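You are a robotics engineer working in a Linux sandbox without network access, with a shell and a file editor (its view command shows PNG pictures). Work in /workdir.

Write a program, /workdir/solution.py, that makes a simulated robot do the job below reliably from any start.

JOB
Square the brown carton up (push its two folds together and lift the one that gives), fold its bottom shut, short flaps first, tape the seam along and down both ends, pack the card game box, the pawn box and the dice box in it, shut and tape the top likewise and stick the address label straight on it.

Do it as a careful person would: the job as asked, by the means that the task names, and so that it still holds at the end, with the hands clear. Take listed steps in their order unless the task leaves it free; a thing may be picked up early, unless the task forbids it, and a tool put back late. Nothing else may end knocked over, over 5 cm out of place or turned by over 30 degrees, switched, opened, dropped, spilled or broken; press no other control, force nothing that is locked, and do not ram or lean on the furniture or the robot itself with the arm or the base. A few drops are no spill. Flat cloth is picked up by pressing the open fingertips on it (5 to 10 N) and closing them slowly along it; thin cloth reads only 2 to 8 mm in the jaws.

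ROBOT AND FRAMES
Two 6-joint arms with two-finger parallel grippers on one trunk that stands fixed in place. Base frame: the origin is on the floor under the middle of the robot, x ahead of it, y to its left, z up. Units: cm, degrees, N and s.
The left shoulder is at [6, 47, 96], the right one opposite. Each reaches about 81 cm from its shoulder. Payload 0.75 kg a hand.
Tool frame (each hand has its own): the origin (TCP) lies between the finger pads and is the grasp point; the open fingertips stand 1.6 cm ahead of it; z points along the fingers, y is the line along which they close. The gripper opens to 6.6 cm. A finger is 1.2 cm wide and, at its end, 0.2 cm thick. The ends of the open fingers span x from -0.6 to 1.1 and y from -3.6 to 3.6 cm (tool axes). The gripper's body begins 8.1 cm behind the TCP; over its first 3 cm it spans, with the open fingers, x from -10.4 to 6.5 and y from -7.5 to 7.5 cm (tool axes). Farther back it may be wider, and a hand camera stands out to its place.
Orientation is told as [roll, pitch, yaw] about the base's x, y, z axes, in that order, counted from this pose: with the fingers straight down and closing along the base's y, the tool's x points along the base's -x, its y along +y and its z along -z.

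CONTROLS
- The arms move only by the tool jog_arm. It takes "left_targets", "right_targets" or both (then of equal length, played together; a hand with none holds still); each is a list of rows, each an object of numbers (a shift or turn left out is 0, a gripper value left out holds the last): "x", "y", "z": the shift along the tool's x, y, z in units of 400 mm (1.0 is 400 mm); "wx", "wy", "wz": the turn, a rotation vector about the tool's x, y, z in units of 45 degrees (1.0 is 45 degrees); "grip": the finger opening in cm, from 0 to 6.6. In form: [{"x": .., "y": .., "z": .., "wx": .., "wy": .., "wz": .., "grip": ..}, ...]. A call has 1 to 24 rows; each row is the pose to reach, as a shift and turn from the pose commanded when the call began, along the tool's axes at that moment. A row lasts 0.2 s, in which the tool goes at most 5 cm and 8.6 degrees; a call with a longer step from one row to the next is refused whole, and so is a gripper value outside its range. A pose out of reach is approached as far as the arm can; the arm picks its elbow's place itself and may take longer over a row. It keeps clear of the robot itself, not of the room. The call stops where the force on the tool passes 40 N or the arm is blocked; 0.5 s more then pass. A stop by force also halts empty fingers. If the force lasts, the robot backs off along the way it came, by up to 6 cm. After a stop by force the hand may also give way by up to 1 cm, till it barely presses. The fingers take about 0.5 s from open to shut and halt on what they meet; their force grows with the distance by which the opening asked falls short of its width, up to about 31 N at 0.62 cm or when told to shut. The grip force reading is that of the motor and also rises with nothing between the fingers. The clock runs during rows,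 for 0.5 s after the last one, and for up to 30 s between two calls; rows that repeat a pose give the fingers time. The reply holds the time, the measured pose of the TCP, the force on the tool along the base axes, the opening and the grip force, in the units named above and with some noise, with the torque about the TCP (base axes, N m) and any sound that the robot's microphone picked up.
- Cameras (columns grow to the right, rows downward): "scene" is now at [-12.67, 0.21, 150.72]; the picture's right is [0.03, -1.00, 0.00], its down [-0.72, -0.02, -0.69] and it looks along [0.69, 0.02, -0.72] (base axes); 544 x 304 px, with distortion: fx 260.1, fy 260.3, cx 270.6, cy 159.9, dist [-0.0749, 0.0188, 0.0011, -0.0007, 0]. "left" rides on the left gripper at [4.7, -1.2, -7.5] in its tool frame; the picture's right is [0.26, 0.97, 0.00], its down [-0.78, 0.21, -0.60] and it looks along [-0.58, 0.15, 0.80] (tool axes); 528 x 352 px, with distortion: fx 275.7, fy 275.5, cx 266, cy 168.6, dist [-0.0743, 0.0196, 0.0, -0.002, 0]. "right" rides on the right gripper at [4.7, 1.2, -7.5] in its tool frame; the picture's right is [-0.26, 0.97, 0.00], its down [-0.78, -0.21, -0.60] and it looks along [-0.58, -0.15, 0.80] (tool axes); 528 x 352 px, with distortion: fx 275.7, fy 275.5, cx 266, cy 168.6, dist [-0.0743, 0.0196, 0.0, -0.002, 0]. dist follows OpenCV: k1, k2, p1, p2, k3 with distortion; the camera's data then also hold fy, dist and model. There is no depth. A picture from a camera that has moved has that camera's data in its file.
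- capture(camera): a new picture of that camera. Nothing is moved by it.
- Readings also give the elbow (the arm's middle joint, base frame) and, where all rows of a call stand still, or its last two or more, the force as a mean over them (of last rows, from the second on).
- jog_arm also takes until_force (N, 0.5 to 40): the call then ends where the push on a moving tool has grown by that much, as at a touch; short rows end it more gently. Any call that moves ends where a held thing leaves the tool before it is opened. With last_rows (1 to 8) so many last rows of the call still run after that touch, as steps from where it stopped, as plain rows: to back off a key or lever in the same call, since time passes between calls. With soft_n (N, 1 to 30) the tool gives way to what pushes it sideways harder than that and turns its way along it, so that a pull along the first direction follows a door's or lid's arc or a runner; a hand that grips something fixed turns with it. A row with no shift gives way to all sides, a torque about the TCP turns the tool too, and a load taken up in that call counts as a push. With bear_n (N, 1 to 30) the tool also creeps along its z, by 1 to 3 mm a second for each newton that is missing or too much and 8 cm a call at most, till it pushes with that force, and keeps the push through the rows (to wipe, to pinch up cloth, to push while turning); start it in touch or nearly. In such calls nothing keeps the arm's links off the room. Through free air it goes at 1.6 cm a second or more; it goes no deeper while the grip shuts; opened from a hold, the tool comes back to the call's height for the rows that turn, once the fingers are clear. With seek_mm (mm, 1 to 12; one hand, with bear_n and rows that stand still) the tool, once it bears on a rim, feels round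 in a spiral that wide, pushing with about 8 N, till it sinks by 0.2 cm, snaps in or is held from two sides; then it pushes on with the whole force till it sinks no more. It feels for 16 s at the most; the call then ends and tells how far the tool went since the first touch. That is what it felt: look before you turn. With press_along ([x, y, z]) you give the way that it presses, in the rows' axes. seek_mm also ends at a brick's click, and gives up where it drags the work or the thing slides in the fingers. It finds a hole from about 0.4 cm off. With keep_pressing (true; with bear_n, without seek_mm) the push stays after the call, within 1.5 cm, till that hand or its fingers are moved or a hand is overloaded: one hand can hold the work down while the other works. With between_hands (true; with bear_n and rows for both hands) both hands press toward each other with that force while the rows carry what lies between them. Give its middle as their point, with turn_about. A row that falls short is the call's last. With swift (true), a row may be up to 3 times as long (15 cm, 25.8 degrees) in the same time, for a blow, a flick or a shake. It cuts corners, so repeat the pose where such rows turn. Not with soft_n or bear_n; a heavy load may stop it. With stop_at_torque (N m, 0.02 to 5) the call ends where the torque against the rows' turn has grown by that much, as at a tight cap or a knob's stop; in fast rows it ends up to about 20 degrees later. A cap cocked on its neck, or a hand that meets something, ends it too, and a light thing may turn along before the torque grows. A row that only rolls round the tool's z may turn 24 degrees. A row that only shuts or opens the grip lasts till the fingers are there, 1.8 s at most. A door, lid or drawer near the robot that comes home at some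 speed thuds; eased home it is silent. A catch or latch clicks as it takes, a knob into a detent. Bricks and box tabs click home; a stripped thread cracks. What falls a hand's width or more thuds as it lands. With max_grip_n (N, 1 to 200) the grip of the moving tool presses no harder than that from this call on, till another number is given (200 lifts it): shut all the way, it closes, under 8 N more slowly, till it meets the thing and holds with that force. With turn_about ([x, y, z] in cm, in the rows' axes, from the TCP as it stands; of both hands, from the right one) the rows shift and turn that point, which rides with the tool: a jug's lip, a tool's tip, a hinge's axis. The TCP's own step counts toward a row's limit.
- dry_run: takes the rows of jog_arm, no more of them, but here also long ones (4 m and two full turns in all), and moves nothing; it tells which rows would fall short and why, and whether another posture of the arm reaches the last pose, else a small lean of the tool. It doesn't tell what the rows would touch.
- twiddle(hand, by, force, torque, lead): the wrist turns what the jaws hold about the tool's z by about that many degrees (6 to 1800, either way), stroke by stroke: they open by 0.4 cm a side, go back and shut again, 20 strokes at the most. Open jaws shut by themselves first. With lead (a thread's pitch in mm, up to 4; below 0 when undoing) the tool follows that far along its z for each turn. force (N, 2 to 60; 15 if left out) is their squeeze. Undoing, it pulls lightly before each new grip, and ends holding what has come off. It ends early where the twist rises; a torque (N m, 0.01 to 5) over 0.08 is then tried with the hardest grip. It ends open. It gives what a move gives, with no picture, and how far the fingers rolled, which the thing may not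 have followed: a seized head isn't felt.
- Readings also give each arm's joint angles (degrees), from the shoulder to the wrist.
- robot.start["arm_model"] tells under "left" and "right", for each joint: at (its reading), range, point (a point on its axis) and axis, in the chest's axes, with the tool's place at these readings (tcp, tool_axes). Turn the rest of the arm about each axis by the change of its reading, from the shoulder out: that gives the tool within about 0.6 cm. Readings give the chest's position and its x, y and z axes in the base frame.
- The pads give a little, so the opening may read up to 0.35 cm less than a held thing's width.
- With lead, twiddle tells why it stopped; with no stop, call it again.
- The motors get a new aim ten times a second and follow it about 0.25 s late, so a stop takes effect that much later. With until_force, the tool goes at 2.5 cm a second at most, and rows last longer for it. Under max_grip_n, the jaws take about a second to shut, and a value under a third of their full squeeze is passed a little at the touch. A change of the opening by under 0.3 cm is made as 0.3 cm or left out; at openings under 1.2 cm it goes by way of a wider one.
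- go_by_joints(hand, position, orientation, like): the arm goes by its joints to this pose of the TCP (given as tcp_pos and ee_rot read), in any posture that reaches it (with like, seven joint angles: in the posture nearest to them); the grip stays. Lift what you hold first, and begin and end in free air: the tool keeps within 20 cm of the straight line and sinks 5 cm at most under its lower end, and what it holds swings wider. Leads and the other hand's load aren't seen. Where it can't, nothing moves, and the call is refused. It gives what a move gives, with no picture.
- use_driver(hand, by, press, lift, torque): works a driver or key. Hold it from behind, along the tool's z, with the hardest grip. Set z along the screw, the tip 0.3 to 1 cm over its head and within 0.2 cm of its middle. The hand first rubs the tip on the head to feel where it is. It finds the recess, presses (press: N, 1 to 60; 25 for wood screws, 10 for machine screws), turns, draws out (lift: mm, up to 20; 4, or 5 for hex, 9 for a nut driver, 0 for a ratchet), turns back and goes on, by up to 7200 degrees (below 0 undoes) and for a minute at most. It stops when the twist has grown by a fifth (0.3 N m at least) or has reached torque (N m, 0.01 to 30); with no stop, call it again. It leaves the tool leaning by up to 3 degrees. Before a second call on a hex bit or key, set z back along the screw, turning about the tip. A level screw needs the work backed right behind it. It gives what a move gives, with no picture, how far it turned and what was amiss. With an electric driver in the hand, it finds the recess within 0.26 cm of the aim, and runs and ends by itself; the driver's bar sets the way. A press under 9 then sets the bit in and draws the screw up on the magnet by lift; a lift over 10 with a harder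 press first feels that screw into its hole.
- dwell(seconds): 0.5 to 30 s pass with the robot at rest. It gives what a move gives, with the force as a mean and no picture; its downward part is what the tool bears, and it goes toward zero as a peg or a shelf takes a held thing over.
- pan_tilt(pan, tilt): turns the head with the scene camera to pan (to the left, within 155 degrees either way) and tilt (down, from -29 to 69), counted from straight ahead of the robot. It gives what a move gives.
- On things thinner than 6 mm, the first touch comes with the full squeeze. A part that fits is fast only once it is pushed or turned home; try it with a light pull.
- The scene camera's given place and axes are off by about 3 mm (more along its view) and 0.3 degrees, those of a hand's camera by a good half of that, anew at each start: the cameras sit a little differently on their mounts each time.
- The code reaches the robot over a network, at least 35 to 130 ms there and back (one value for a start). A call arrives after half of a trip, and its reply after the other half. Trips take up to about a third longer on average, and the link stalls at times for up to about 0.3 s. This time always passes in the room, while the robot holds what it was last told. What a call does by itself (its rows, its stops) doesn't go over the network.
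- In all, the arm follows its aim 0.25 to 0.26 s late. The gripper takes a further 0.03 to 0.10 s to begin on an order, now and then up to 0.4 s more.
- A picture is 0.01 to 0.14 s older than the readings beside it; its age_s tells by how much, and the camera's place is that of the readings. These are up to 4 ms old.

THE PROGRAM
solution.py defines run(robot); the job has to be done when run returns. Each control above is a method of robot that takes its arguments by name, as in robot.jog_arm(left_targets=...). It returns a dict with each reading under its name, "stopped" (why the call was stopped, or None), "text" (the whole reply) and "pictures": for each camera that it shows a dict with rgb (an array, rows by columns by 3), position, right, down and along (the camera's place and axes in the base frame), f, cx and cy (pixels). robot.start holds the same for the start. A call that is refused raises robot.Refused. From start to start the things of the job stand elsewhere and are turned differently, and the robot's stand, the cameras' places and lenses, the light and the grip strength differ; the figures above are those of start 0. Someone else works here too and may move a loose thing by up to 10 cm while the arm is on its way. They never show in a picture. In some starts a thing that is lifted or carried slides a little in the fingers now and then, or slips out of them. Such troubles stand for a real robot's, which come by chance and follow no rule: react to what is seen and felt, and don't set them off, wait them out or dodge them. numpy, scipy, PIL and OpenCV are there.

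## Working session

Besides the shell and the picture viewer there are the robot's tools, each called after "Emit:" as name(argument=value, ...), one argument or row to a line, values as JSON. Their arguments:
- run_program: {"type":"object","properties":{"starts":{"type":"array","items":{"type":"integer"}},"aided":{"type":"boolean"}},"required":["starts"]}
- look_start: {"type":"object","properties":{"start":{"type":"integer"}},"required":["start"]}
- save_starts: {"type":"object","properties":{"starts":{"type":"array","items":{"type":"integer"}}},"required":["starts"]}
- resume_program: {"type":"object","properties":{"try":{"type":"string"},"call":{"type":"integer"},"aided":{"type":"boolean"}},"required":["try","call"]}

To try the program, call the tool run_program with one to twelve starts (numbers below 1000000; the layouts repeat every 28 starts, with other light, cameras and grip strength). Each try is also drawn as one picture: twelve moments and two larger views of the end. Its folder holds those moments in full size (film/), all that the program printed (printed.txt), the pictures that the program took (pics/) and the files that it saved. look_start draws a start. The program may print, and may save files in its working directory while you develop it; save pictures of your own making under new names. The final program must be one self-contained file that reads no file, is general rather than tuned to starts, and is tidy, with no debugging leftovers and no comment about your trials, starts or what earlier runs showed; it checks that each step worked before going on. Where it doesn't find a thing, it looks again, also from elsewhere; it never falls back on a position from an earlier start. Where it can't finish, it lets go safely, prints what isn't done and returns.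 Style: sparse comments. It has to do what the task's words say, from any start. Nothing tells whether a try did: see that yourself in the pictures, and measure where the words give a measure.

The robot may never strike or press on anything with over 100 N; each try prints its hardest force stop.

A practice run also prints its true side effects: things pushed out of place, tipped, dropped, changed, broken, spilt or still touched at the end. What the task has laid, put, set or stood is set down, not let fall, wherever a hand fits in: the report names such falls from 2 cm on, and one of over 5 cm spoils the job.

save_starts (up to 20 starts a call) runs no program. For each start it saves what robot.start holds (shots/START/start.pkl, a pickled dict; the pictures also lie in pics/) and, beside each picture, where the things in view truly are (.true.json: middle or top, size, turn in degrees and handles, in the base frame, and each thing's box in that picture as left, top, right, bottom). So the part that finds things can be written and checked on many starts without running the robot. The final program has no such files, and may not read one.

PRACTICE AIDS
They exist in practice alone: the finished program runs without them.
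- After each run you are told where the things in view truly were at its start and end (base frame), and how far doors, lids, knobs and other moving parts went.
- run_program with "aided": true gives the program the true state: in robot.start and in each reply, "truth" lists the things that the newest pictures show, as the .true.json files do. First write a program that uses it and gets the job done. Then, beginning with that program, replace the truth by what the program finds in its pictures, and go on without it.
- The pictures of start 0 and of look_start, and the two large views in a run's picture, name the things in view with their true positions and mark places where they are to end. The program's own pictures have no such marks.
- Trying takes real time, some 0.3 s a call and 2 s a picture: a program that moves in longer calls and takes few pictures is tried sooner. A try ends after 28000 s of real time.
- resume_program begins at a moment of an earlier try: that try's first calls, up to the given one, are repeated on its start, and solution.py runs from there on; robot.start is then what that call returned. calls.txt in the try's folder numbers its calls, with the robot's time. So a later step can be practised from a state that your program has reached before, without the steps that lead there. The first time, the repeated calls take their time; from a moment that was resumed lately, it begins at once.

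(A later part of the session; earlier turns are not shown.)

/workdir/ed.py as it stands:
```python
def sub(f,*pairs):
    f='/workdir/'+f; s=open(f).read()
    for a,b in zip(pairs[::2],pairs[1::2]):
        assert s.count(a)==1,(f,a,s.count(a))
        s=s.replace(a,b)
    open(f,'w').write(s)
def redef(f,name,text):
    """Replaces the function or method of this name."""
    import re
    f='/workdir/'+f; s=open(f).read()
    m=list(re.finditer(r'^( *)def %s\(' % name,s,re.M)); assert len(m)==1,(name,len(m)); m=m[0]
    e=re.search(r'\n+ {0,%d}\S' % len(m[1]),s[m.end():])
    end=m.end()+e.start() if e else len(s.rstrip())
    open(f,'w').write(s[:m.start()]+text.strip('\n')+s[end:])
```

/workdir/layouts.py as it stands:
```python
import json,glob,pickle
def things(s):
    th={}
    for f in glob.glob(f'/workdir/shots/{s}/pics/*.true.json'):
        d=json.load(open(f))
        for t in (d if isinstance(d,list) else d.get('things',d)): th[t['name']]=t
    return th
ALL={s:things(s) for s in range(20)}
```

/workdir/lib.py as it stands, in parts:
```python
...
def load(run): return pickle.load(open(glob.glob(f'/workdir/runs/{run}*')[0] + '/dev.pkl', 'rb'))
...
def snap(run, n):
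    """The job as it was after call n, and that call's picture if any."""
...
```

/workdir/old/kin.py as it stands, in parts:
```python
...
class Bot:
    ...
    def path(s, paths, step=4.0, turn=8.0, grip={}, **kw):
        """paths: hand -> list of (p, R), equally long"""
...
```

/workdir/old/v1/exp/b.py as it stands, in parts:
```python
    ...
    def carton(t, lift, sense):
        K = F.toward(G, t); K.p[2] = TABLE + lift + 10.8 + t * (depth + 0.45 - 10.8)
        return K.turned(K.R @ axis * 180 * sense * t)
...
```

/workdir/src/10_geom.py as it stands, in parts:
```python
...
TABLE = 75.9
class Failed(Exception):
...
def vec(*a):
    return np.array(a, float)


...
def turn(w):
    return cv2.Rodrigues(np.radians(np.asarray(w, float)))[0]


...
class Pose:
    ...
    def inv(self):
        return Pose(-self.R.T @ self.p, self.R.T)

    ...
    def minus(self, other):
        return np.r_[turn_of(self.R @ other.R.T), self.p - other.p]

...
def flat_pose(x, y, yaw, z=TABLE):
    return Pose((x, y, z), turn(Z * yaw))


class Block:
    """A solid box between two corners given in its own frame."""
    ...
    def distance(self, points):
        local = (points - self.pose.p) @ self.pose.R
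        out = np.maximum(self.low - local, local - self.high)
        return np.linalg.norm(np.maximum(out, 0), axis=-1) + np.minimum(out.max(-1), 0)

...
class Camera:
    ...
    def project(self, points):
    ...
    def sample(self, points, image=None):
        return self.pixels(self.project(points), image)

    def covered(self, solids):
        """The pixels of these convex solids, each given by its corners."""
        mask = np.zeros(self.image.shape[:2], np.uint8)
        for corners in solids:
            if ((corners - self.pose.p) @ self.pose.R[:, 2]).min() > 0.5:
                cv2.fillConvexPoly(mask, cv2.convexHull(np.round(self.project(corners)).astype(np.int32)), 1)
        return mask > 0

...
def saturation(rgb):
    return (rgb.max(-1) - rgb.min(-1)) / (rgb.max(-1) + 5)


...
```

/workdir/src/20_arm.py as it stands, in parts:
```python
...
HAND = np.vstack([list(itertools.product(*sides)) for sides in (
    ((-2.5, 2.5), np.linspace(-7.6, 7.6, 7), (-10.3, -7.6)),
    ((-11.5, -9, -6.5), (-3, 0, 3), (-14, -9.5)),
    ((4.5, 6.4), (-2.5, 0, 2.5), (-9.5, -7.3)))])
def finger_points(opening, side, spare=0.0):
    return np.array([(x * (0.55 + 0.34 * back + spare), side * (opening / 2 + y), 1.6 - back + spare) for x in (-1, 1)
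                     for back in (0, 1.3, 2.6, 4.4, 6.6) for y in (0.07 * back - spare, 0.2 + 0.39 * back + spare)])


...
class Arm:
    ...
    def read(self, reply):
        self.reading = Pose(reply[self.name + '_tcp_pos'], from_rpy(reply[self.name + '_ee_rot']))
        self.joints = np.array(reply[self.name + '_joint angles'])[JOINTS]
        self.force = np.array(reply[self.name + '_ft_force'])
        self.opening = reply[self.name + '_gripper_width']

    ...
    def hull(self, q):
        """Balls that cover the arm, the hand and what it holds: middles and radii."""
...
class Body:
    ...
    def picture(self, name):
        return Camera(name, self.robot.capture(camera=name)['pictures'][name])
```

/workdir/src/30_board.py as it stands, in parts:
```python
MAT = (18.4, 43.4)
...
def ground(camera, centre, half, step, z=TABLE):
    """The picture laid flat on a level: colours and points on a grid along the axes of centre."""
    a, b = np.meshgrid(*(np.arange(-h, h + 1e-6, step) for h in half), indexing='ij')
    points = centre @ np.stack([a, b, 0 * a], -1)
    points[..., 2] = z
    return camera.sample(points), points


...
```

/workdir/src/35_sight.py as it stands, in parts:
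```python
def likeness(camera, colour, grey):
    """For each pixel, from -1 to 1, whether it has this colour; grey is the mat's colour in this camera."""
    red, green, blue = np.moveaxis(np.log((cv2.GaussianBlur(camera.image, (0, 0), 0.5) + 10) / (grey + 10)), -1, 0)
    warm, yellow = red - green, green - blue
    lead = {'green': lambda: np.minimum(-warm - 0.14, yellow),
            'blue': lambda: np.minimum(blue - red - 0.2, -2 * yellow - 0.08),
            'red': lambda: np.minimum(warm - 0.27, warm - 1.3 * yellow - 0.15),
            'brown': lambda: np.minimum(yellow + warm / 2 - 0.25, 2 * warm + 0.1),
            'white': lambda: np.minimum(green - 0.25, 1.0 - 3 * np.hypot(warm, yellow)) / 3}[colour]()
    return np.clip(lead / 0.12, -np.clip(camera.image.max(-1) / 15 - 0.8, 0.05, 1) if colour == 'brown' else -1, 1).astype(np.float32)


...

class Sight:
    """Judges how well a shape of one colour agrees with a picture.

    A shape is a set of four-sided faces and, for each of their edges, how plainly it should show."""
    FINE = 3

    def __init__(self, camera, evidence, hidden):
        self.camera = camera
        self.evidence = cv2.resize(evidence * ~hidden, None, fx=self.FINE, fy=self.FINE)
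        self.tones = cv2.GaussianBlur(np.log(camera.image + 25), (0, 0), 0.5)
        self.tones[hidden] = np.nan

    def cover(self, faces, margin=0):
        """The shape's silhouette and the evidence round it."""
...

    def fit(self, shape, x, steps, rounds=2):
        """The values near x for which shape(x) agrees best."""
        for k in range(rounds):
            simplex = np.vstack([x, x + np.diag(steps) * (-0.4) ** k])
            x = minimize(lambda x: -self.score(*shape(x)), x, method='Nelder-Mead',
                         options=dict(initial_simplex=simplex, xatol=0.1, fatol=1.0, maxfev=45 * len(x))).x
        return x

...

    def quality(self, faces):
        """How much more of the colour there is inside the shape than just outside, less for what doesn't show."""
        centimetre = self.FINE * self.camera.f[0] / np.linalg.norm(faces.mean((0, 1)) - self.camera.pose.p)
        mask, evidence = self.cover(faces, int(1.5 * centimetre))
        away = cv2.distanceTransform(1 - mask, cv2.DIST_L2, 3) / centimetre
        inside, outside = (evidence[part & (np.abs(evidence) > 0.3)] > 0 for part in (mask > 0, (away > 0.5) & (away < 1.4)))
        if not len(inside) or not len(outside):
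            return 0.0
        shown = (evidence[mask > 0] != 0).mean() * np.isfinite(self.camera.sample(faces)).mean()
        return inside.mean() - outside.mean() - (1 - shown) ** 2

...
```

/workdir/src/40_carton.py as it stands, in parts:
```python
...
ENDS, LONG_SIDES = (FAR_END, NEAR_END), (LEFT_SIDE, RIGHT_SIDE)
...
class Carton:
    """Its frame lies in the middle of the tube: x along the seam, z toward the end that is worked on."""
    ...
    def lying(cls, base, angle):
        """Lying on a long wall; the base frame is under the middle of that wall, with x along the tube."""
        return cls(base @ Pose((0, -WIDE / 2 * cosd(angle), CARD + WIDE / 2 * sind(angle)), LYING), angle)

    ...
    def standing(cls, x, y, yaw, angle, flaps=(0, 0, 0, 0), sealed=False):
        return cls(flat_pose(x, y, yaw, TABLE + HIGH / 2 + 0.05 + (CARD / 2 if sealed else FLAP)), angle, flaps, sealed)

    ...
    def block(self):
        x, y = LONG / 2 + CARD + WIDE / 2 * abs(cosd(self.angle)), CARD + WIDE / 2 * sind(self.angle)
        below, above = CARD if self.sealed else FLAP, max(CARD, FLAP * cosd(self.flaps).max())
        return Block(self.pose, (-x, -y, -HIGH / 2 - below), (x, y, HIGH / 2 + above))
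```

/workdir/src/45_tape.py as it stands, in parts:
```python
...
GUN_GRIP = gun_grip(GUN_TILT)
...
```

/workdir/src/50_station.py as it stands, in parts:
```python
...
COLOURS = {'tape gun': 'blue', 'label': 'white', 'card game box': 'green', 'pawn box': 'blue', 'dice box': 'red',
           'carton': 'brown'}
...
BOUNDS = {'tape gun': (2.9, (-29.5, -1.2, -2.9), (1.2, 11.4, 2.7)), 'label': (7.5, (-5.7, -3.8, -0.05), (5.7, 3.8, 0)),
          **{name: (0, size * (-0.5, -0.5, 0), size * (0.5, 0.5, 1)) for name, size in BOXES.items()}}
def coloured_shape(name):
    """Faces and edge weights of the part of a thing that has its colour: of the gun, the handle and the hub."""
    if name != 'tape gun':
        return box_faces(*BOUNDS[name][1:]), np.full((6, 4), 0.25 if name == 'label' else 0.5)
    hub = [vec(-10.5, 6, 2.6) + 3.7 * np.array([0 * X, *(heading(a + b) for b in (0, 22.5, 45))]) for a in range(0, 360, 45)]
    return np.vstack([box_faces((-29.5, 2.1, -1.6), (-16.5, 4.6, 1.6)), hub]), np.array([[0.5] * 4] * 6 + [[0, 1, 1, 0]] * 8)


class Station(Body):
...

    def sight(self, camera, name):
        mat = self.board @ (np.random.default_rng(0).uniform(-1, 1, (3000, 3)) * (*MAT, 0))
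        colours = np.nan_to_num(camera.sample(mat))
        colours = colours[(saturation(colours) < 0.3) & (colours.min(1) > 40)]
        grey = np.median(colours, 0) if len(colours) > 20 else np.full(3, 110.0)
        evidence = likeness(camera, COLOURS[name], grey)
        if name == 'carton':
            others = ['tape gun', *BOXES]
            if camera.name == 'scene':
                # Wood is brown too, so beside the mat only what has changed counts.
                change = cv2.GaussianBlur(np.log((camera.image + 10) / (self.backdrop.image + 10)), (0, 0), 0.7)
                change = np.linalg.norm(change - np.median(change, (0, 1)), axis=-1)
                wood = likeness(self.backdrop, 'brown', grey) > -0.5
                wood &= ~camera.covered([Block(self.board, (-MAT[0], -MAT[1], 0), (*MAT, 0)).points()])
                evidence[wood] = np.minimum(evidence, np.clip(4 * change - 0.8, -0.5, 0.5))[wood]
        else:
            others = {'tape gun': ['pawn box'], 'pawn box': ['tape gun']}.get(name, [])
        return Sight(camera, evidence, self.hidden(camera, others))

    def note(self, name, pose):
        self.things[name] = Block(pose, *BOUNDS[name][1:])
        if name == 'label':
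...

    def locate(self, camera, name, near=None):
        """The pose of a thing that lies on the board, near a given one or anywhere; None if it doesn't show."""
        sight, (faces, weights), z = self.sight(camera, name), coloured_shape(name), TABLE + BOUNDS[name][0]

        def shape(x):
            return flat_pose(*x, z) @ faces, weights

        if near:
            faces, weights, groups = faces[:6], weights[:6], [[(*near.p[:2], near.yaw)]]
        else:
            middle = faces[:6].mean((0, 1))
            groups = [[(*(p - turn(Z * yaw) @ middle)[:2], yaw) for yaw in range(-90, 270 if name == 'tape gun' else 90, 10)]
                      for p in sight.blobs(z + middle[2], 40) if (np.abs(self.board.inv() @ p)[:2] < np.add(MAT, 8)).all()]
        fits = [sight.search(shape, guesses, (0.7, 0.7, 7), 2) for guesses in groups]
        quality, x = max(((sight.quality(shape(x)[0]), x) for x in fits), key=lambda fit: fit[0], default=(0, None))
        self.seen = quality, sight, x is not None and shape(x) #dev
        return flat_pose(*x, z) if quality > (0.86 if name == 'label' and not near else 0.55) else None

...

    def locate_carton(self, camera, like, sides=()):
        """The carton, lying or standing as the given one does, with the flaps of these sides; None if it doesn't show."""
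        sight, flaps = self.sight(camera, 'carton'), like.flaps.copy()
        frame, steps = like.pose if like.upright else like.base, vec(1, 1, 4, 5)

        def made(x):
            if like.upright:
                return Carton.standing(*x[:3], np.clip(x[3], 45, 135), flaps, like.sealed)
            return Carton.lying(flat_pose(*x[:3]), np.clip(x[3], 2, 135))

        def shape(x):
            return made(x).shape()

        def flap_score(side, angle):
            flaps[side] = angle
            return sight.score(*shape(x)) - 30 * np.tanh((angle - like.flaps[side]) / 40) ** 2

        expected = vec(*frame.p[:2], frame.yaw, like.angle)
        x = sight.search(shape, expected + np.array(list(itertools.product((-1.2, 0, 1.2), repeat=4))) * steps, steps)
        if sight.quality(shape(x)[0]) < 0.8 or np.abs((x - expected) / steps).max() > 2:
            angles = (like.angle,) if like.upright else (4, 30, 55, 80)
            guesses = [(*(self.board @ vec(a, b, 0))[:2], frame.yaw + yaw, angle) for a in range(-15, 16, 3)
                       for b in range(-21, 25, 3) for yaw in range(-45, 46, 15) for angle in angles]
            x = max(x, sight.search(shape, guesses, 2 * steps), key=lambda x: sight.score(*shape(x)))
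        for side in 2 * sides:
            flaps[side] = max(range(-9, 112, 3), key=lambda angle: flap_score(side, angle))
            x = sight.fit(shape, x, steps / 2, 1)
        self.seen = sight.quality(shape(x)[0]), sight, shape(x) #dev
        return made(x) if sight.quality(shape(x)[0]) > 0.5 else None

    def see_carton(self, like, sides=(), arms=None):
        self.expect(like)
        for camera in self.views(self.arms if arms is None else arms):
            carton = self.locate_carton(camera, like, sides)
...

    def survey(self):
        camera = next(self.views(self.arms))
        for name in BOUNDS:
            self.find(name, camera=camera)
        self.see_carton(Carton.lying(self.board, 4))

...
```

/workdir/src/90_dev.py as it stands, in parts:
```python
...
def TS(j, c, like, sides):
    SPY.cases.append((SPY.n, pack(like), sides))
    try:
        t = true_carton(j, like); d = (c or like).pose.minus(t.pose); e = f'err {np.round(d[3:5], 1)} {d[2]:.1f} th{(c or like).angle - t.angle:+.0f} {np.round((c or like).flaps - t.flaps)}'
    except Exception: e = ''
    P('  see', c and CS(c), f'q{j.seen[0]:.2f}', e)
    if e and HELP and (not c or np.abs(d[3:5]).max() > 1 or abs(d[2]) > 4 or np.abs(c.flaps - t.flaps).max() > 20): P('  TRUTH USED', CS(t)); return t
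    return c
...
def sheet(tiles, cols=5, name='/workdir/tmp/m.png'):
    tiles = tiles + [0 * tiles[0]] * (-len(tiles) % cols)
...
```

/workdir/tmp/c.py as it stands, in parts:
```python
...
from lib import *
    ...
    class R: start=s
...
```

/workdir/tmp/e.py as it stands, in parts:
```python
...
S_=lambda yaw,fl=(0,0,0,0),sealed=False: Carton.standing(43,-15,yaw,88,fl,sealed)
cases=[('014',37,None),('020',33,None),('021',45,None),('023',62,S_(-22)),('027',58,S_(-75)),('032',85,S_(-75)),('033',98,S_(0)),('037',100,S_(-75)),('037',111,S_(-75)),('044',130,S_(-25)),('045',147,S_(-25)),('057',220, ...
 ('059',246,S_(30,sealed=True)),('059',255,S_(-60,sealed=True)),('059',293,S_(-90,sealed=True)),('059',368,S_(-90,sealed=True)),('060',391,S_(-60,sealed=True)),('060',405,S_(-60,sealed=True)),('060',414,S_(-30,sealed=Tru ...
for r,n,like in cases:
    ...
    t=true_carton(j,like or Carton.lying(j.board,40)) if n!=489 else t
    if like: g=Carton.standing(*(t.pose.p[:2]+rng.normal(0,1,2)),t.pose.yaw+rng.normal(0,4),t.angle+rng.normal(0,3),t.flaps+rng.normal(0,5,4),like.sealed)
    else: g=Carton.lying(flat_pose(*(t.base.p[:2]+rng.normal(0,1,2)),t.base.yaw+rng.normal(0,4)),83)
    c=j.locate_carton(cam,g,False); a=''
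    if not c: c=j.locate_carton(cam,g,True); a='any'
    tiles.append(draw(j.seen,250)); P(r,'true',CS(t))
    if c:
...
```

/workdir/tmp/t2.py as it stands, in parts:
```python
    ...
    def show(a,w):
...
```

View /workdir/tmp/m.png

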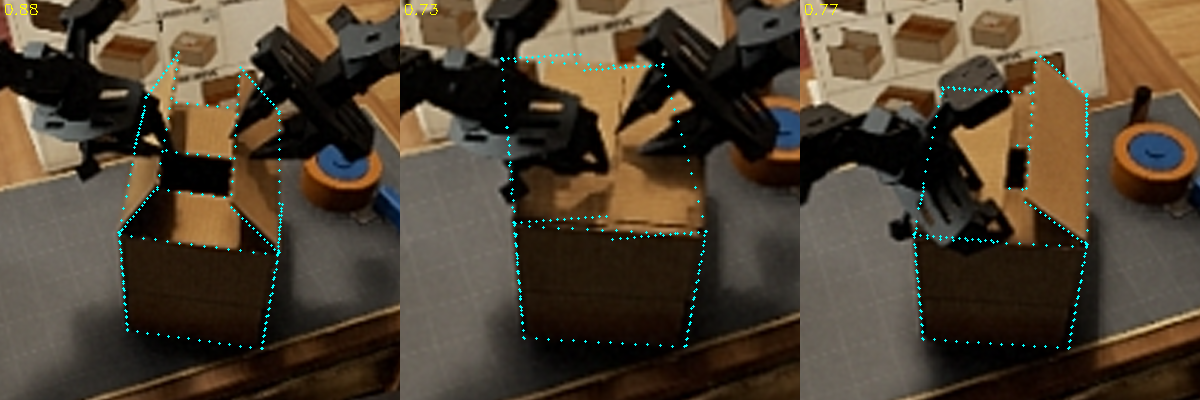

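```bash
cd /workdir
python3 - <<'E'
from ed import *
F='src/35_sight.py'
sub(F,"'brown': lambda: np.minimum(yellow + warm / 2 - 0.25, 2 * warm + 0.1),","'brown': lambda: np.min([yellow + warm / 2 - 0.25, 2 * warm + 0.1, 1.3 * yellow + 0.35 - warm], 0),",
"np.minimum(green - 0.25, 1.0 - 3 * np.hypot(warm, yellow)) / 3","np.minimum(green - 0.25, 0.75 - 3 * np.hypot(warm, yellow)) / 2",
'''        self.evidence = cv2.resize(evidence * ~hidden, None, fx=self.FINE, fy=self.FINE)
''','''        self.coarse = evidence * ~hidden
        self.evidence = cv2.resize(self.coarse, None, fx=self.FINE, fy=self.FINE)
''','''class Sight:''','''def climb(score, x, steps):
    """The values near x with the best score."""
    options = dict(initial_simplex=np.vstack([x, x + np.diag(steps)]), xatol=0.1, fatol=1.0, maxfev=45 * len(x))
    return minimize(lambda x: -score(x), x, method='Nelder-Mead', options=options).x


def search(score, guesses, steps, keep=4):
    best = max((climb(score, vec(*x), steps) for x in sorted(guesses, key=score)[-keep:]), key=score)
    return climb(score, climb(score, best, steps / 2), -steps / 5)


class Sight:''')
s=open('/workdir/'+F).read()
a=s.index('    def fit(self'); b=s.index('    def quality(')
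open('/workdir/'+F,'w').write(s[:a]+s[b:])
redef(F,'blobs','''
    def patches(self, board, z, size, count=4):
        """Where, on this level over the board, the colour is most like a patch of this size."""
        points = ground(self.camera, board, np.add(MAT, 12), 0.5, z)[1]
        colour = np.nan_to_num(self.camera.sample(points, self.coarse)).clip(0)
        response = cv2.GaussianBlur(colour, (0, 0), 0.7 * size) - cv2.GaussianBlur(colour, (0, 0), 1.4 * size)
        tops = (response == cv2.dilate(response, np.ones((11, 11)))) & (response > 0.08)
        return points[tops][np.argsort(-response[tops])[:count]]
''')
F='src/50_station.py'
redef(F,'hidden','''
    def hidden(self, camera):
        """The pixels that the robot may cover."""
        solids = []
        for arm in self.arms:
            if camera.name == arm.name:
                solids += [arm.pose @ finger_points(arm.opening, side, 0.15) for side in (-1, 1)]
            elif camera.name == 'scene':
                points, radii = arm.hull(arm.joints + arm.errors[:6])
                solids += [arm.pose @ HAND, *(arm.pose @ finger_points(arm.opening, side, 0.5) for side in (-1, 1))]
                solids += [middle + 5 * np.vstack([camera.pose.R.T, -camera.pose.R.T]) for middle in points[radii > 0]]
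        return camera.covered(solids)
''')
redef(F,'sight','''
    def sight(self, camera, name):
        mat = self.board @ (np.random.default_rng(0).uniform(-1, 1, (3000, 3)) * (*MAT, 0))
        colours = np.nan_to_num(camera.sample(mat))
        colours = colours[(saturation(colours) < 0.3) & (colours.min(1) > 40)]
        grey = np.median(colours, 0) if len(colours) > 20 else np.full(3, 110.0)
        evidence = likeness(camera, COLOURS[name], grey)
        if name == 'carton' and camera.name == 'scene':
            # Wood is brown too, so beside the mat only what has changed counts.
            change = cv2.GaussianBlur(np.log((camera.image + 10) / (self.backdrop.image + 10)), (0, 0), 0.7)
            change = np.linalg.norm(change - np.median(change, (0, 1)), axis=-1)
            wood = likeness(self.backdrop, 'brown', grey) > -0.5
            wood &= ~camera.covered([Block(self.board, (-MAT[0], -MAT[1], 0), (*MAT, 0)).points()])
            evidence[wood] = np.minimum(evidence, np.clip(4 * change - 0.8, -0.5, 0.5))[wood]
        if name == 'carton' and 'tape gun' in self.things:
            evidence[camera.covered([Block(self.things['tape gun'].pose, (-16, 0, -2.9), (-5, 12, 2.7)).points()])] *= 0.1
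        if name == 'pawn box' and 'tape gun' in self.things:
            parts = np.split(self.things['tape gun'].pose @ coloured_shape('tape gun')[0].reshape(-1, 3), [24])
            evidence[cv2.dilate(camera.covered(parts).astype(np.uint8), np.ones((5, 5))) > 0] = -1
        return Sight(camera, evidence, self.hidden(camera))
''')
redef(F,'locate','''
    def locate(self, camera, name, near=None):
        """The pose of a thing that lies level, near a given one or anywhere on the board; None if it doesn't show."""
        sight, (faces, weights) = self.sight(camera, name), coloured_shape(name)
        if near:
            faces, weights, z, groups = faces[:6], weights[:6], near.p[2], [[(*near.p[:2], near.yaw)]]
        else:
            middle, z = faces[:6].mean((0, 1)), TABLE + BOUNDS[name][0]
            groups = [[(*(p - turn(Z * yaw) @ middle)[:2], yaw) for yaw in range(-90, 270 if name == 'tape gun' else 90, 10)]
                      for p in sight.patches(self.board, z + middle[2], np.ptp(faces[:6], axis=(0, 1))[:2].mean())]
        fits = [flat_pose(*search(lambda x: sight.score(flat_pose(*x, z) @ faces, weights), guesses, vec(0.7, 0.7, 7), 2), z)
                for guesses in groups]
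        pose = max(fits, key=lambda pose: sight.quality(pose @ faces), default=None)
        self.seen = (sight.quality(pose @ faces), sight, (pose @ faces, weights)) if pose else (0, sight, None) #dev
        return pose if pose and sight.quality(pose @ faces) > (0.86 if name == 'label' and not near else 0.55) else None
''')
redef(F,'locate_carton','''
    def locate_carton(self, camera, like, sides=()):
        """The carton, lying or standing as the given one does, with the flaps of these sides; None if it doesn't show."""
        sight, flaps = self.sight(camera, 'carton'), like.flaps.copy()
        frame, steps = like.pose if like.upright else like.base, vec(1, 1, 4, 5)
        play = 2.4 if like.sealed or min(flaps[:2]) > 55 else 65
        expected = vec(*frame.p[:2], frame.yaw, like.angle)

        def made(x):
            if like.upright:
                return Carton.standing(*x[:3], np.clip(x[3], 90 - play, 90 + play), flaps, like.sealed)
            return Carton.lying(flat_pose(*x[:3]), np.clip(x[3], 2, 135))

        def score(x):
            surprise = np.tanh(np.r_[(x - expected) / steps / 3, (flaps - like.flaps) / 40]) ** 2
            return sight.score(*made(x).shape()) - 25 * surprise.sum()

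        def flap_score(side, angle):
            flaps[side] = angle
            return score(x)

        x = search(score, expected + np.array(list(itertools.product((-1.2, 0, 1.2), repeat=4))) * steps, steps)
        if sight.quality(made(x).shape()[0]) < 0.75 or np.abs((x - expected) / steps).max() > 2:
            angles = {like.angle, 90 - play * 0.6, 90 + play * 0.6} if like.upright else (4, 30, 55, 80)
            guesses = [(*(self.board @ vec(a, b, 0))[:2], frame.yaw + yaw, angle) for a in range(-16, 13, 4)
                       for b in range(-20, 25, 4) for yaw in range(-45, 46, 15) for angle in angles]
            x = max(x, search(score, guesses, 2 * steps), key=score)
        for side in 2 * sides:
            flaps[side] = max(range(-9, 112 if side in ENDS else 91, 3), key=lambda angle: flap_score(side, angle))
            x = climb(score, x, steps / 2)
        self.seen = sight.quality(made(x).shape()[0]), sight, made(x).shape() #dev
        return made(x) if sight.quality(made(x).shape()[0]) > 0.5 else None
''')
redef(F,'spot','''
    def spot(self, azimuth, y=-17):
        """Where the carton can stand, turned this way, nearest to where the hands work best."""
        others = [block.points(4) for name, block in self.things.items() if name in (*BOUNDS, 'feeder')]

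        def cost(pose):
            room = Carton(pose).block().distance(np.vstack([*others, np.zeros(3)])).min()
            overhang = max(0, -10.5 - (self.board.inv() @ pose.p)[0])
            return np.hypot(1.5 * (pose.p[0] - 43), pose.p[1] - y) + 5 * max(0, 2.5 - room) + 5 * overhang

        return min((flat_pose(a, b, azimuth) for a in range(39, 50) for b in range(y - 8, y + 11)), key=cost)
''')
sub(F,'''    def survey(self):''','''    def watch_carton(self, sides=(), slack=1.2):
        """Looks at the carton past the hands, which stay where they are; it has to be about as expected."""
        seen = self.locate_carton(self.picture('scene'), self.carton, sides)
        seen = TS(self, seen, self.carton, sides) #dev
        miss = (seen or self.carton).pose.minus(self.carton.pose)
        if np.linalg.norm(miss[3:]) > slack or abs(miss[2]) > 5 * slack:
            raise Failed('the carton has moved')
        return seen or self.carton

    def survey(self):''')
sub('tmp/e.py',"c=j.locate_carton(cam,g,False); a=''","c=j.locate_carton(cam,g,(ENDS if g.flaps[0]>30 and g.flaps[2]<40 else LONG_SIDES if g.flaps[0]>30 else ())); a=''","    if not c: c=j.locate_carton(cam,g,True); a='any'\n","",
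"('060',489,S_(-30,sealed=True))]","('060',489,S_(-30,sealed=True))]+[('064_start2',n,S_(-50)) for n in (63,71)]+[('064_start6',n,S_(-50)) for n in (58,66,69,78,101,110,117,121,125)]")
E
python3 tmp/e.py | grep -v true | cut -c1-70; python3 tmp/c.py | cut -c1-130
```

```text
[37] q0.89 err [-0.5 0.1] -1.6 th+4 [ 0. 0. 0. -0.] 3
[33] q0.97 err [ 0. -0.2] -1.9 th-2 [ 0. 0. 0. -0.] 0
[45] q0.98 err [-0.2 0.1] -0.2 th+1 [ 0. 0. 0. -0.] 0
[62] q0.94 err [-0. -0.1] 0.1 th+1 [-1. -2. 3. 0.] 0
[58] q0.94 err [0.1 0.1] -0.9 th+1 [ -1. 6. 5. -14.] 0
[85] q0.98 err [ 0.1 -0.1] -0.6 th+0 [ 1. 3. -6. -2.] 1
[98] q0.86 err [ 0.1 -0. ] -1.5 th-0 [ 1. -0. 1. -6.] 1
[100] q0.97 err [-0.2 -0.1] -0.7 th-0 [-3. -0. -3. 3.] 1
[111] q0.97 err [-0.1 0. ] -1.1 th+0 [-0. -1. -5. 5.] 1
[130] q0.85 err [-0.2 -0.4] 0.6 th+0 [ 3. -3. -6. 1.] 1
[147] q0.55 err [-0.1 -0.2] -0.8 th+0 [ 1. 6. -21. -0.] 2
[220] q0.83 err [-0.1 -0.1] -0.8 th+0 [-7. -1. -0. -0.] 1
[246] q0.81 err [ 0.2 -0.2] -0.1 th+0 [ 3. -3. -0. 2.] 0
[255] q0.72 err [-0.4 0. ] 0.1 th+2 [ -1. 5. -11. -1.] 2
[293] q0.75 err [ 0. -0.2] -0.3 th+1 [ 4. -1. 3. 6.] 2
[368] q0.81 err [-0.2 -0.1] -0.1 th+2 [-1. -3. 1. -1.] 0
[391] q0.83 err [-0.1 -0.2] -0.6 th+1 [-41. -4. 3. 8.] 1
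[405] q0.91 err [ 0. -0.] 0.6 th+2 [10. -9. 3. -4.] 2
[414] q0.87 err [-0. -0.3] 0.7 th+1 [ 4. -6. -4. -2.] 1
[429] q0.69 err [-0. -0.2] 0.2 th+2 [ 7. -0. -21. -0.] 2
[489] q0.86 err [ 0.2 -0.1] -0.5 th+2 [-6. 4. -0. -0.] 1
[63] q0.71 err [-0.4 -0.3] -0.1 th+2 [ 1. -11. -0. 4.] 2
[71] q0.76 err [-0.9 -0.1] -1.1 th+1 [ 3. 10. 1. -3.] 0
[58] q0.91 err [ 0.2 -0. ] 0.8 th+0 [ 1. -8. 4. -3.] 0
[66] q0.63 err [-0.4 -0. ] 2.9 th+2 [ 0. 2. 14. 4.] 3
[69] q0.67 err [-0.3 -0.4] -1.3 th-5 [4. 1. 6. 5.] 2
[78] q0.90 err [-0.6 -0.4] 0.8 th-0 [ 2. -3. -5. 9.] 3
[101] q0.86 err [0.5 0.1] 1.9 th+0 [-0. -2. 9. -5.] 1
[110] q0.89 err [ 0. -0.2] 1.2 th+0 [ 3. -1. -6. -2.] 1
[117] q0.88 err [-0. -0.1] 0.2 th+0 [ 3. -0. -1. -3.] 1
[121] q0.73 err [-0.1 0.1] 1.4 th+2 [-4. 2. -9. -0.] 1
[125] q0.80 err [ 0.2 -0. ] 1.1 th-0 [ 4. -4. -6. 2.] 3Traceback (most recent call last):
  File "/workdir/tmp/c.py", line 14, in <module>
    c=j.locate_carton(cam,Carton.lying(j.board,4),True)
  File "<string>", line 1145, in locate_carton
TypeError: 'int' object is not iterable
```

```bash
cd /workdir && sed -i 's/t.flaps+rng.normal(0,5,4)/np.where((t.flaps<20)|(abs(t.flaps-90)<1),np.round(t.flaps\/90)*90,t.flaps+rng.normal(0,5,4))/' tmp/e.py && sed -i 's/Carton.lying(j.board,4),True)/Carton.lying(j.board,4))/' tmp/c.py && (python3 tmp/e.py | grep -v true | cut -c1-70 > tmp/e.txt & python3 tmp/c.py | cut -c1-130; wait; cat tmp/e.txt)
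```

```text
0: q0.91 +0.1+0.9 +2| q0.65    none    | q0.96 +0.2+0.1 +0| q0.97 +0.3-0.1 -1| q0.98 +0.1+0.1 -1| q0.97 -0.2-0.1 -1 th2 4
1: q0.90 -0.2-0.1 -0| q0.66    none    | q0.97 -0.1+0.1 +2| q0.69 +0.1-0.6-17| q0.79 -0.8+0.2-77| q0.99 -0.5+0.1 +0 th4 4
2: q0.78 -0.4+0.4 -0| q0.91 -0.1-0.1 -1| q0.99 +0.0-0.0 -0| q0.93 +0.0+0.1 -1| q0.94 -0.1-0.1 -2| q0.93 -0.2-0.1 -0 th2 4
3: q0.91 +0.1-0.1 +0| q0.79    none    | q0.94 -0.2+0.2 -0| q0.77 -0.3+0.6-55| q0.95 -0.3+0.1 +0| q0.98 -0.1-0.1 -1 th4 4
4: q0.94 +0.0+0.3 +1| q0.99 -0.1+0.2 +0| q0.92 -0.2-0.0 -0| q0.96 +0.0+0.2 -1| q0.95 -0.4-0.0 -1| q0.99 -0.2-0.0 +0 th2 4
5: q0.92 -0.2-0.0 -1| q0.60    none    | q0.94 +0.0-0.0 +2| q0.94 +0.2-0.0 -1| q0.97 -0.1-0.1 -1| q0.96 +0.0-0.1 -0 th2 4
6: q0.92 -0.1+0.1 -0| q0.98 -0.3-0.4 -1| q0.97 -0.1-0.4 +0| q0.90 +0.0-0.5 -8| q0.96 -0.1-0.5 +2| q0.97 -0.2-0.3 -0 th2 4
7: q0.93 +0.0+0.0 -0| q0.81    none    | q0.94 -0.1-0.5 +0| q0.93 -0.2-0.2 +0| q0.96 -0.3-0.6 +1| q0.99 -0.2-0.3 +0 th2 4
8: q0.92 -0.1+0.0 -0| q0.76    none    | q0.94 +0.2-0.4 +0| q0.82 +0.1-0.5 +3| q0.89 +0.3-0.4 -2| q0.98 -0.2-0.2 -0 th2 4
9: q0.87 -0.6-1.1 -4| q0.59    none    | q0.95 -0.1-0.0 +1| q0.98 -0.0+0.0 -1| q0.97 -0.3-0.0 -0| q0.99 -0.2-0.0 +0 th2 4
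10: q0.93 +0.0-0.3 -1| q0.62    none    | q0.97 -0.0+0.2 +1| q0.90 +0.0+0.1 +3| q0.97 -0.1+0.1 -1| q1.00 -0.1-0.0 -0 th2 4
11: q0.89 +0.1+0.1 +0| q0.65    none    | q0.95 -0.2-0.6 +0| q0.92 -0.2-0.5 +2| q0.92 -0.4-0.8 +1| q0.98 -0.3-0.2 +1 th2 4
12: q0.93 -0.1-0.0 -0| q0.95 -0.1-0.0 +0| q0.95 +0.1+0.2 +0| q0.98 +0.2+0.0 +0| q0.96 -0.1-0.1 -3| q0.98 -0.3+0.1 +0 th2 4
13: q0.90 -0.3-0.1 +0| q1.00 +0.4-0.1 +1| q0.95 +0.3+0.1 -1| q0.96 +0.5+0.1 -2| q0.94 +0.3+0.2 -2| q0.99 -0.2-0.1 -1 th3 4
14: q0.90 -0.2+0.2 +0| q0.69    none    | q0.99 -0.0-0.2 +1| q0.96 +0.3-0.1 -4| q0.93 -0.1-0.2 +1| q0.99 -0.3-0.3 -1 th3 4
15: q0.93 -0.1-0.0 -1| q0.99 -0.3-0.3 +0| q0.96 -0.1-0.3 -1| q0.94 +0.2-0.2 -3| q0.94 -0.1-0.4 -0| q0.99 -0.1-0.2 +0 th2 4
16: q0.94 +0.1-0.0 -1| q0.90 -21.3-59.4 +0| q0.97 +0.1+0.2 +1| q0.97 +0.3+0.3 -1| q0.86 -0.1-0.1 -4| q0.99 -0.3+0.1 -0 th3 4
17: q0.93 +0.0-0.1 -0| q0.89 +0.2-16.0-84| q0.97 +0.0+0.1 -1| q0.91 +0.1+0.2 -0| q0.96 -0.2+0.1 -1| q0.99 -0.0-0.1 +0 th2 4
18: q0.92 +0.1-0.3 -1| q0.98 -0.1-0.0 -0| q0.97 -0.1-0.1 +0| q0.92 -0.2-0.3 -3| q0.95 -0.2-0.2 +2| q0.99 -0.3-0.1 -0 th3 4
19: q0.91 -0.0+0.1 +0| q1.00 -0.1-0.0 +0| q0.97 +0.1-0.1 +0| q0.91 +0.0+0.0 +1| q0.98 -0.1-0.0 -1| q0.99 -0.2-0.2 +0 th2 4
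tape gun [-0.06 -0.02 -0.17] [0.18 0.36 1.15]
card game box [-0.03 -0.03  0.22] [0.14 0.25 0.83]
pawn box [ 0.05 -0.02 -0.61] [ 0.2   0.31 12.37]
dice box [-0.14 -0.08 -0.89] [ 0.24  0.27 16.62]
label [-0.09 -0.09  0.29] [ 6.38 17.91 25.24]
[37] q0.89 err [-0.5 0.1] -1.6 th+4 [ 0. 0. 0. -0.] 3
[33] q0.97 err [ 0. -0.2] -1.9 th-2 [ 0. 0. 0. -0.] 0
[45] q0.98 err [-0.2 0.1] -0.2 th+1 [ 0. 0. 0. -0.] 0
[62] q0.94 err [-0.2 -0.1] -1.1 th+4 [ 0. 0. -1. -0.] 0
[58] q0.95 err [-0.2 -0. ] 0.1 th+2 [ 0. 0. -1. -0.] 0
[85] q0.98 err [ 0.1 -0.1] 0.0 th+0 [ 1. -0. 1. 2.] 3
[98] q0.87 err [ 0.1 -0.1] -1.0 th-2 [ 1. -3. 1. -0.] 1
[100] q0.98 err [ 0.1 -0.1] -0.4 th-0 [-3. -0. 1. 1.] 1
[111] q0.97 err [-0. -0.] -1.7 th+0 [ 3. -1. 1. 1.] 1
[130] q0.86 err [ 0.1 -0.1] -0.4 th+0 [ 3. -0. 1. -0.] 1
[147] q0.55 err [-0.1 -0.2] -0.8 th+0 [ 1. 6. -21. -0.] 2
[220] q0.84 err [-0. -0.2] -0.8 th+0 [-7. -1. -0. -0.] 1
[246] q0.80 err [-0.2 0.1] -0.2 th+0 [ 0. 0. 0. -1.] 0
[255] q0.73 err [-0. -0.1] 1.1 th+2 [ 0. 0. -1. -0.] 2
[293] q0.79 err [ 0. -0.2] 1.3 th+1 [ 0. 0. -1. -0.] 0
[368] q0.87 err [-0. -0.2] 1.4 th+1 [ 0. 0. -1. -0.] 0
[391] q0.87 err [-0.1 -0.2] 0.8 th+1 [-41. -1. -0. -0.] 1
[405] q0.92 err [-0.3 -0.1] 0.6 th+3 [ 7. -6. -0. -0.] 3
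[414] q0.89 err [ 0.2 -0.3] -0.2 th+0 [ 7. -3. -0. -1.] 1
[429] q0.69 err [-0. -0.1] 0.1 th+3 [ 7. -0. -21. -0.] 2
[489] q0.86 err [ 0.3 -0.1] -0.3 th+2 [-6. 4. -0. -0.] 1
[63] q0.74 err [-0.4 -0.3] 1.8 th+1 [ 0. 0. -1. -1.] 2
[71] q0.69 err [-0.7 -0.2] 4.8 th-0 [ -8. -10. 5. 7.] 2
[58] q0.90 err [-0.2 -0. ] 1.7 th+1 [ 0. 0. -1. -0.] 0
[66] q0.72 err [-0.6 -0. ] 4.0 th+3 [ 0. -1. 5. 7.] 3
[69] q0.60 err [-1.2 -0.4] -1.2 th-5 [ 1. -2. 11. 10.] 3
[78] q0.91 err [-0. -0.2] 1.3 th-0 [ 2. -0. 1. 0.] 3
[101] q0.91 err [-0.1 -0.1] 1.6 th+0 [ 3. -2. 1. 0.] 3
[110] q0.88 err [ 0. -0.2] 1.3 th+0 [ 3. -1. 1. -0.] 1
[117] q0.88 err [-0. -0.1] 0.2 th+0 [ 3. -0. -1. -3.] 1
[121] q0.73 err [0.1 0.3] 2.3 th+4 [-4. 2. -0. -0.] 2
[125] q0.80 err [ 0.2 -0. ] 1.1 th-0 [ 4. -4. -0. 2.] 3
```

```bash
cd /workdir && cat > tmp/g.py <<'E'
import sys,time; sys.path.insert(0,'/workdir')
from lib import *
for r in ('060','064_start6'):
  for e in load(r)['log']:
    if 'crease' in e.get('fn',[]) and e['call']!='capture' and 'reach' not in e['fn']: print(r,e['n'],e['call'],e.get('right_gripper_width'),e.get('right_gripper_force'),e.get('right_ft_force'))
tiles=[]
for r in ('060','064_start6'):
  d=load(r)
  for n,(c,p) in d['pics'].items():
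    if c=='right' and n>100:
        j,cam=snap(r,n); a=j.right
        if 1.5<a.opening<3:
            g=a.pose@GUN_GRIP.inv(); f,w=coloured_shape('tape gun'); s=j.sight(cam,'tape gun'); im=cam.image.astype(np.uint8).copy()
            for q in cam.project(g@f[:6]): cv2.polylines(im,[q.round().astype(np.int32)],True,(255,255,0))
            tiles.append(im)
        elif n in (127,130): tiles.append(cam.image.astype(np.uint8))
sheet(tiles,3)
E
python3 tmp/g.py
```

```text
060 91 jog_arm 6.59 0.0 [0.1, -0.2, 1.8]
060 92 jog_arm 6.59 0.0 [0.9, 1.1, 4.9]
060 94 jog_arm 2.09 4.2 [-0.6, -1.4, 3.9]
060 95 dwell 2.09 3.4 [0.1, -0.7, 4.3]
060 97 jog_arm 6.58 0.1 [0.8, 0.4, 2.2]
060 98 jog_arm 6.57 0.0 [-1.3, -0.1, -1.4]
060 102 jog_arm 6.57 0.1 [5.7, 8.8, 2.2]
060 103 jog_arm 6.57 0.2 [0.9, 1.6, 4.8]
060 105 jog_arm 2.02 4.2 [-1.2, -2.2, 3.9]
060 106 dwell 1.97 3.1 [-1.6, -2.5, 3.4]
060 108 jog_arm 6.59 0.8 [-1.8, -2.7, 1.8]
060 109 jog_arm 6.58 0.1 [-4.6, -7.7, -3.1]
060 387 jog_arm 6.57 0.1 [0.4, 0.8, 1.2]
060 388 jog_arm 6.57 0.1 [1.1, 0.8, 4.5]
060 389 jog_arm 2.07 4.5 [0.5, -0.9, 6.9]
060 390 dwell 2.06 3.9 [1.7, -1.8, 5.0]
060 392 jog_arm 6.59 0.0 [-0.4, 0.2, 2.8]
060 393 jog_arm 6.59 0.1 [0.5, 0.8, -2.4]
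060 397 jog_arm 6.59 0.1 [0.1, 0.0, 1.9]
060 398 jog_arm 6.59 0.1 [-0.7, 0.9, 5.2]
060 399 jog_arm 2.11 5.2 [0.5, 1.9, 3.6]
060 400 dwell 2.1 4.7 [0.8, 1.2, 4.3]
060 402 jog_arm 6.57 0.3 [1.1, 0.7, 3.0]
060 403 jog_arm 6.57 0.1 [0.1, 1.5, -2.9]
064_start6 80 jog_arm 6.56 0.1 [0.8, 0.1, 1.3]
064_start6 81 jog_arm 6.56 0.1 [1.9, 0.9, 5.0]
064_start6 82 jog_arm 1.87 3.3 [1.8, 2.0, 4.3]
064_start6 83 dwell 1.86 3.2 [3.2, 0.0, 4.0]
064_start6 85 jog_arm 6.6 0.1 [-1.7, -0.5, 3.2]
064_start6 86 jog_arm 6.6 0.1 [0.1, 0.1, -2.7]
064_start6 91 jog_arm 6.6 0.0 [3.1, 5.2, 1.4]
064_start6 92 jog_arm 6.6 0.1 [0.3, 0.9, 4.8]
064_start6 93 jog_arm 1.94 4.2 [-2.7, -2.4, 0.3]
064_start6 94 dwell 1.93 4.2 [-3.0, -2.2, 0.4]
064_start6 96 jog_arm 6.6 0.1 [0.8, 1.8, 1.2]
064_start6 97 jog_arm 6.6 0.1 [-4.9, -5.3, -4.1]
```

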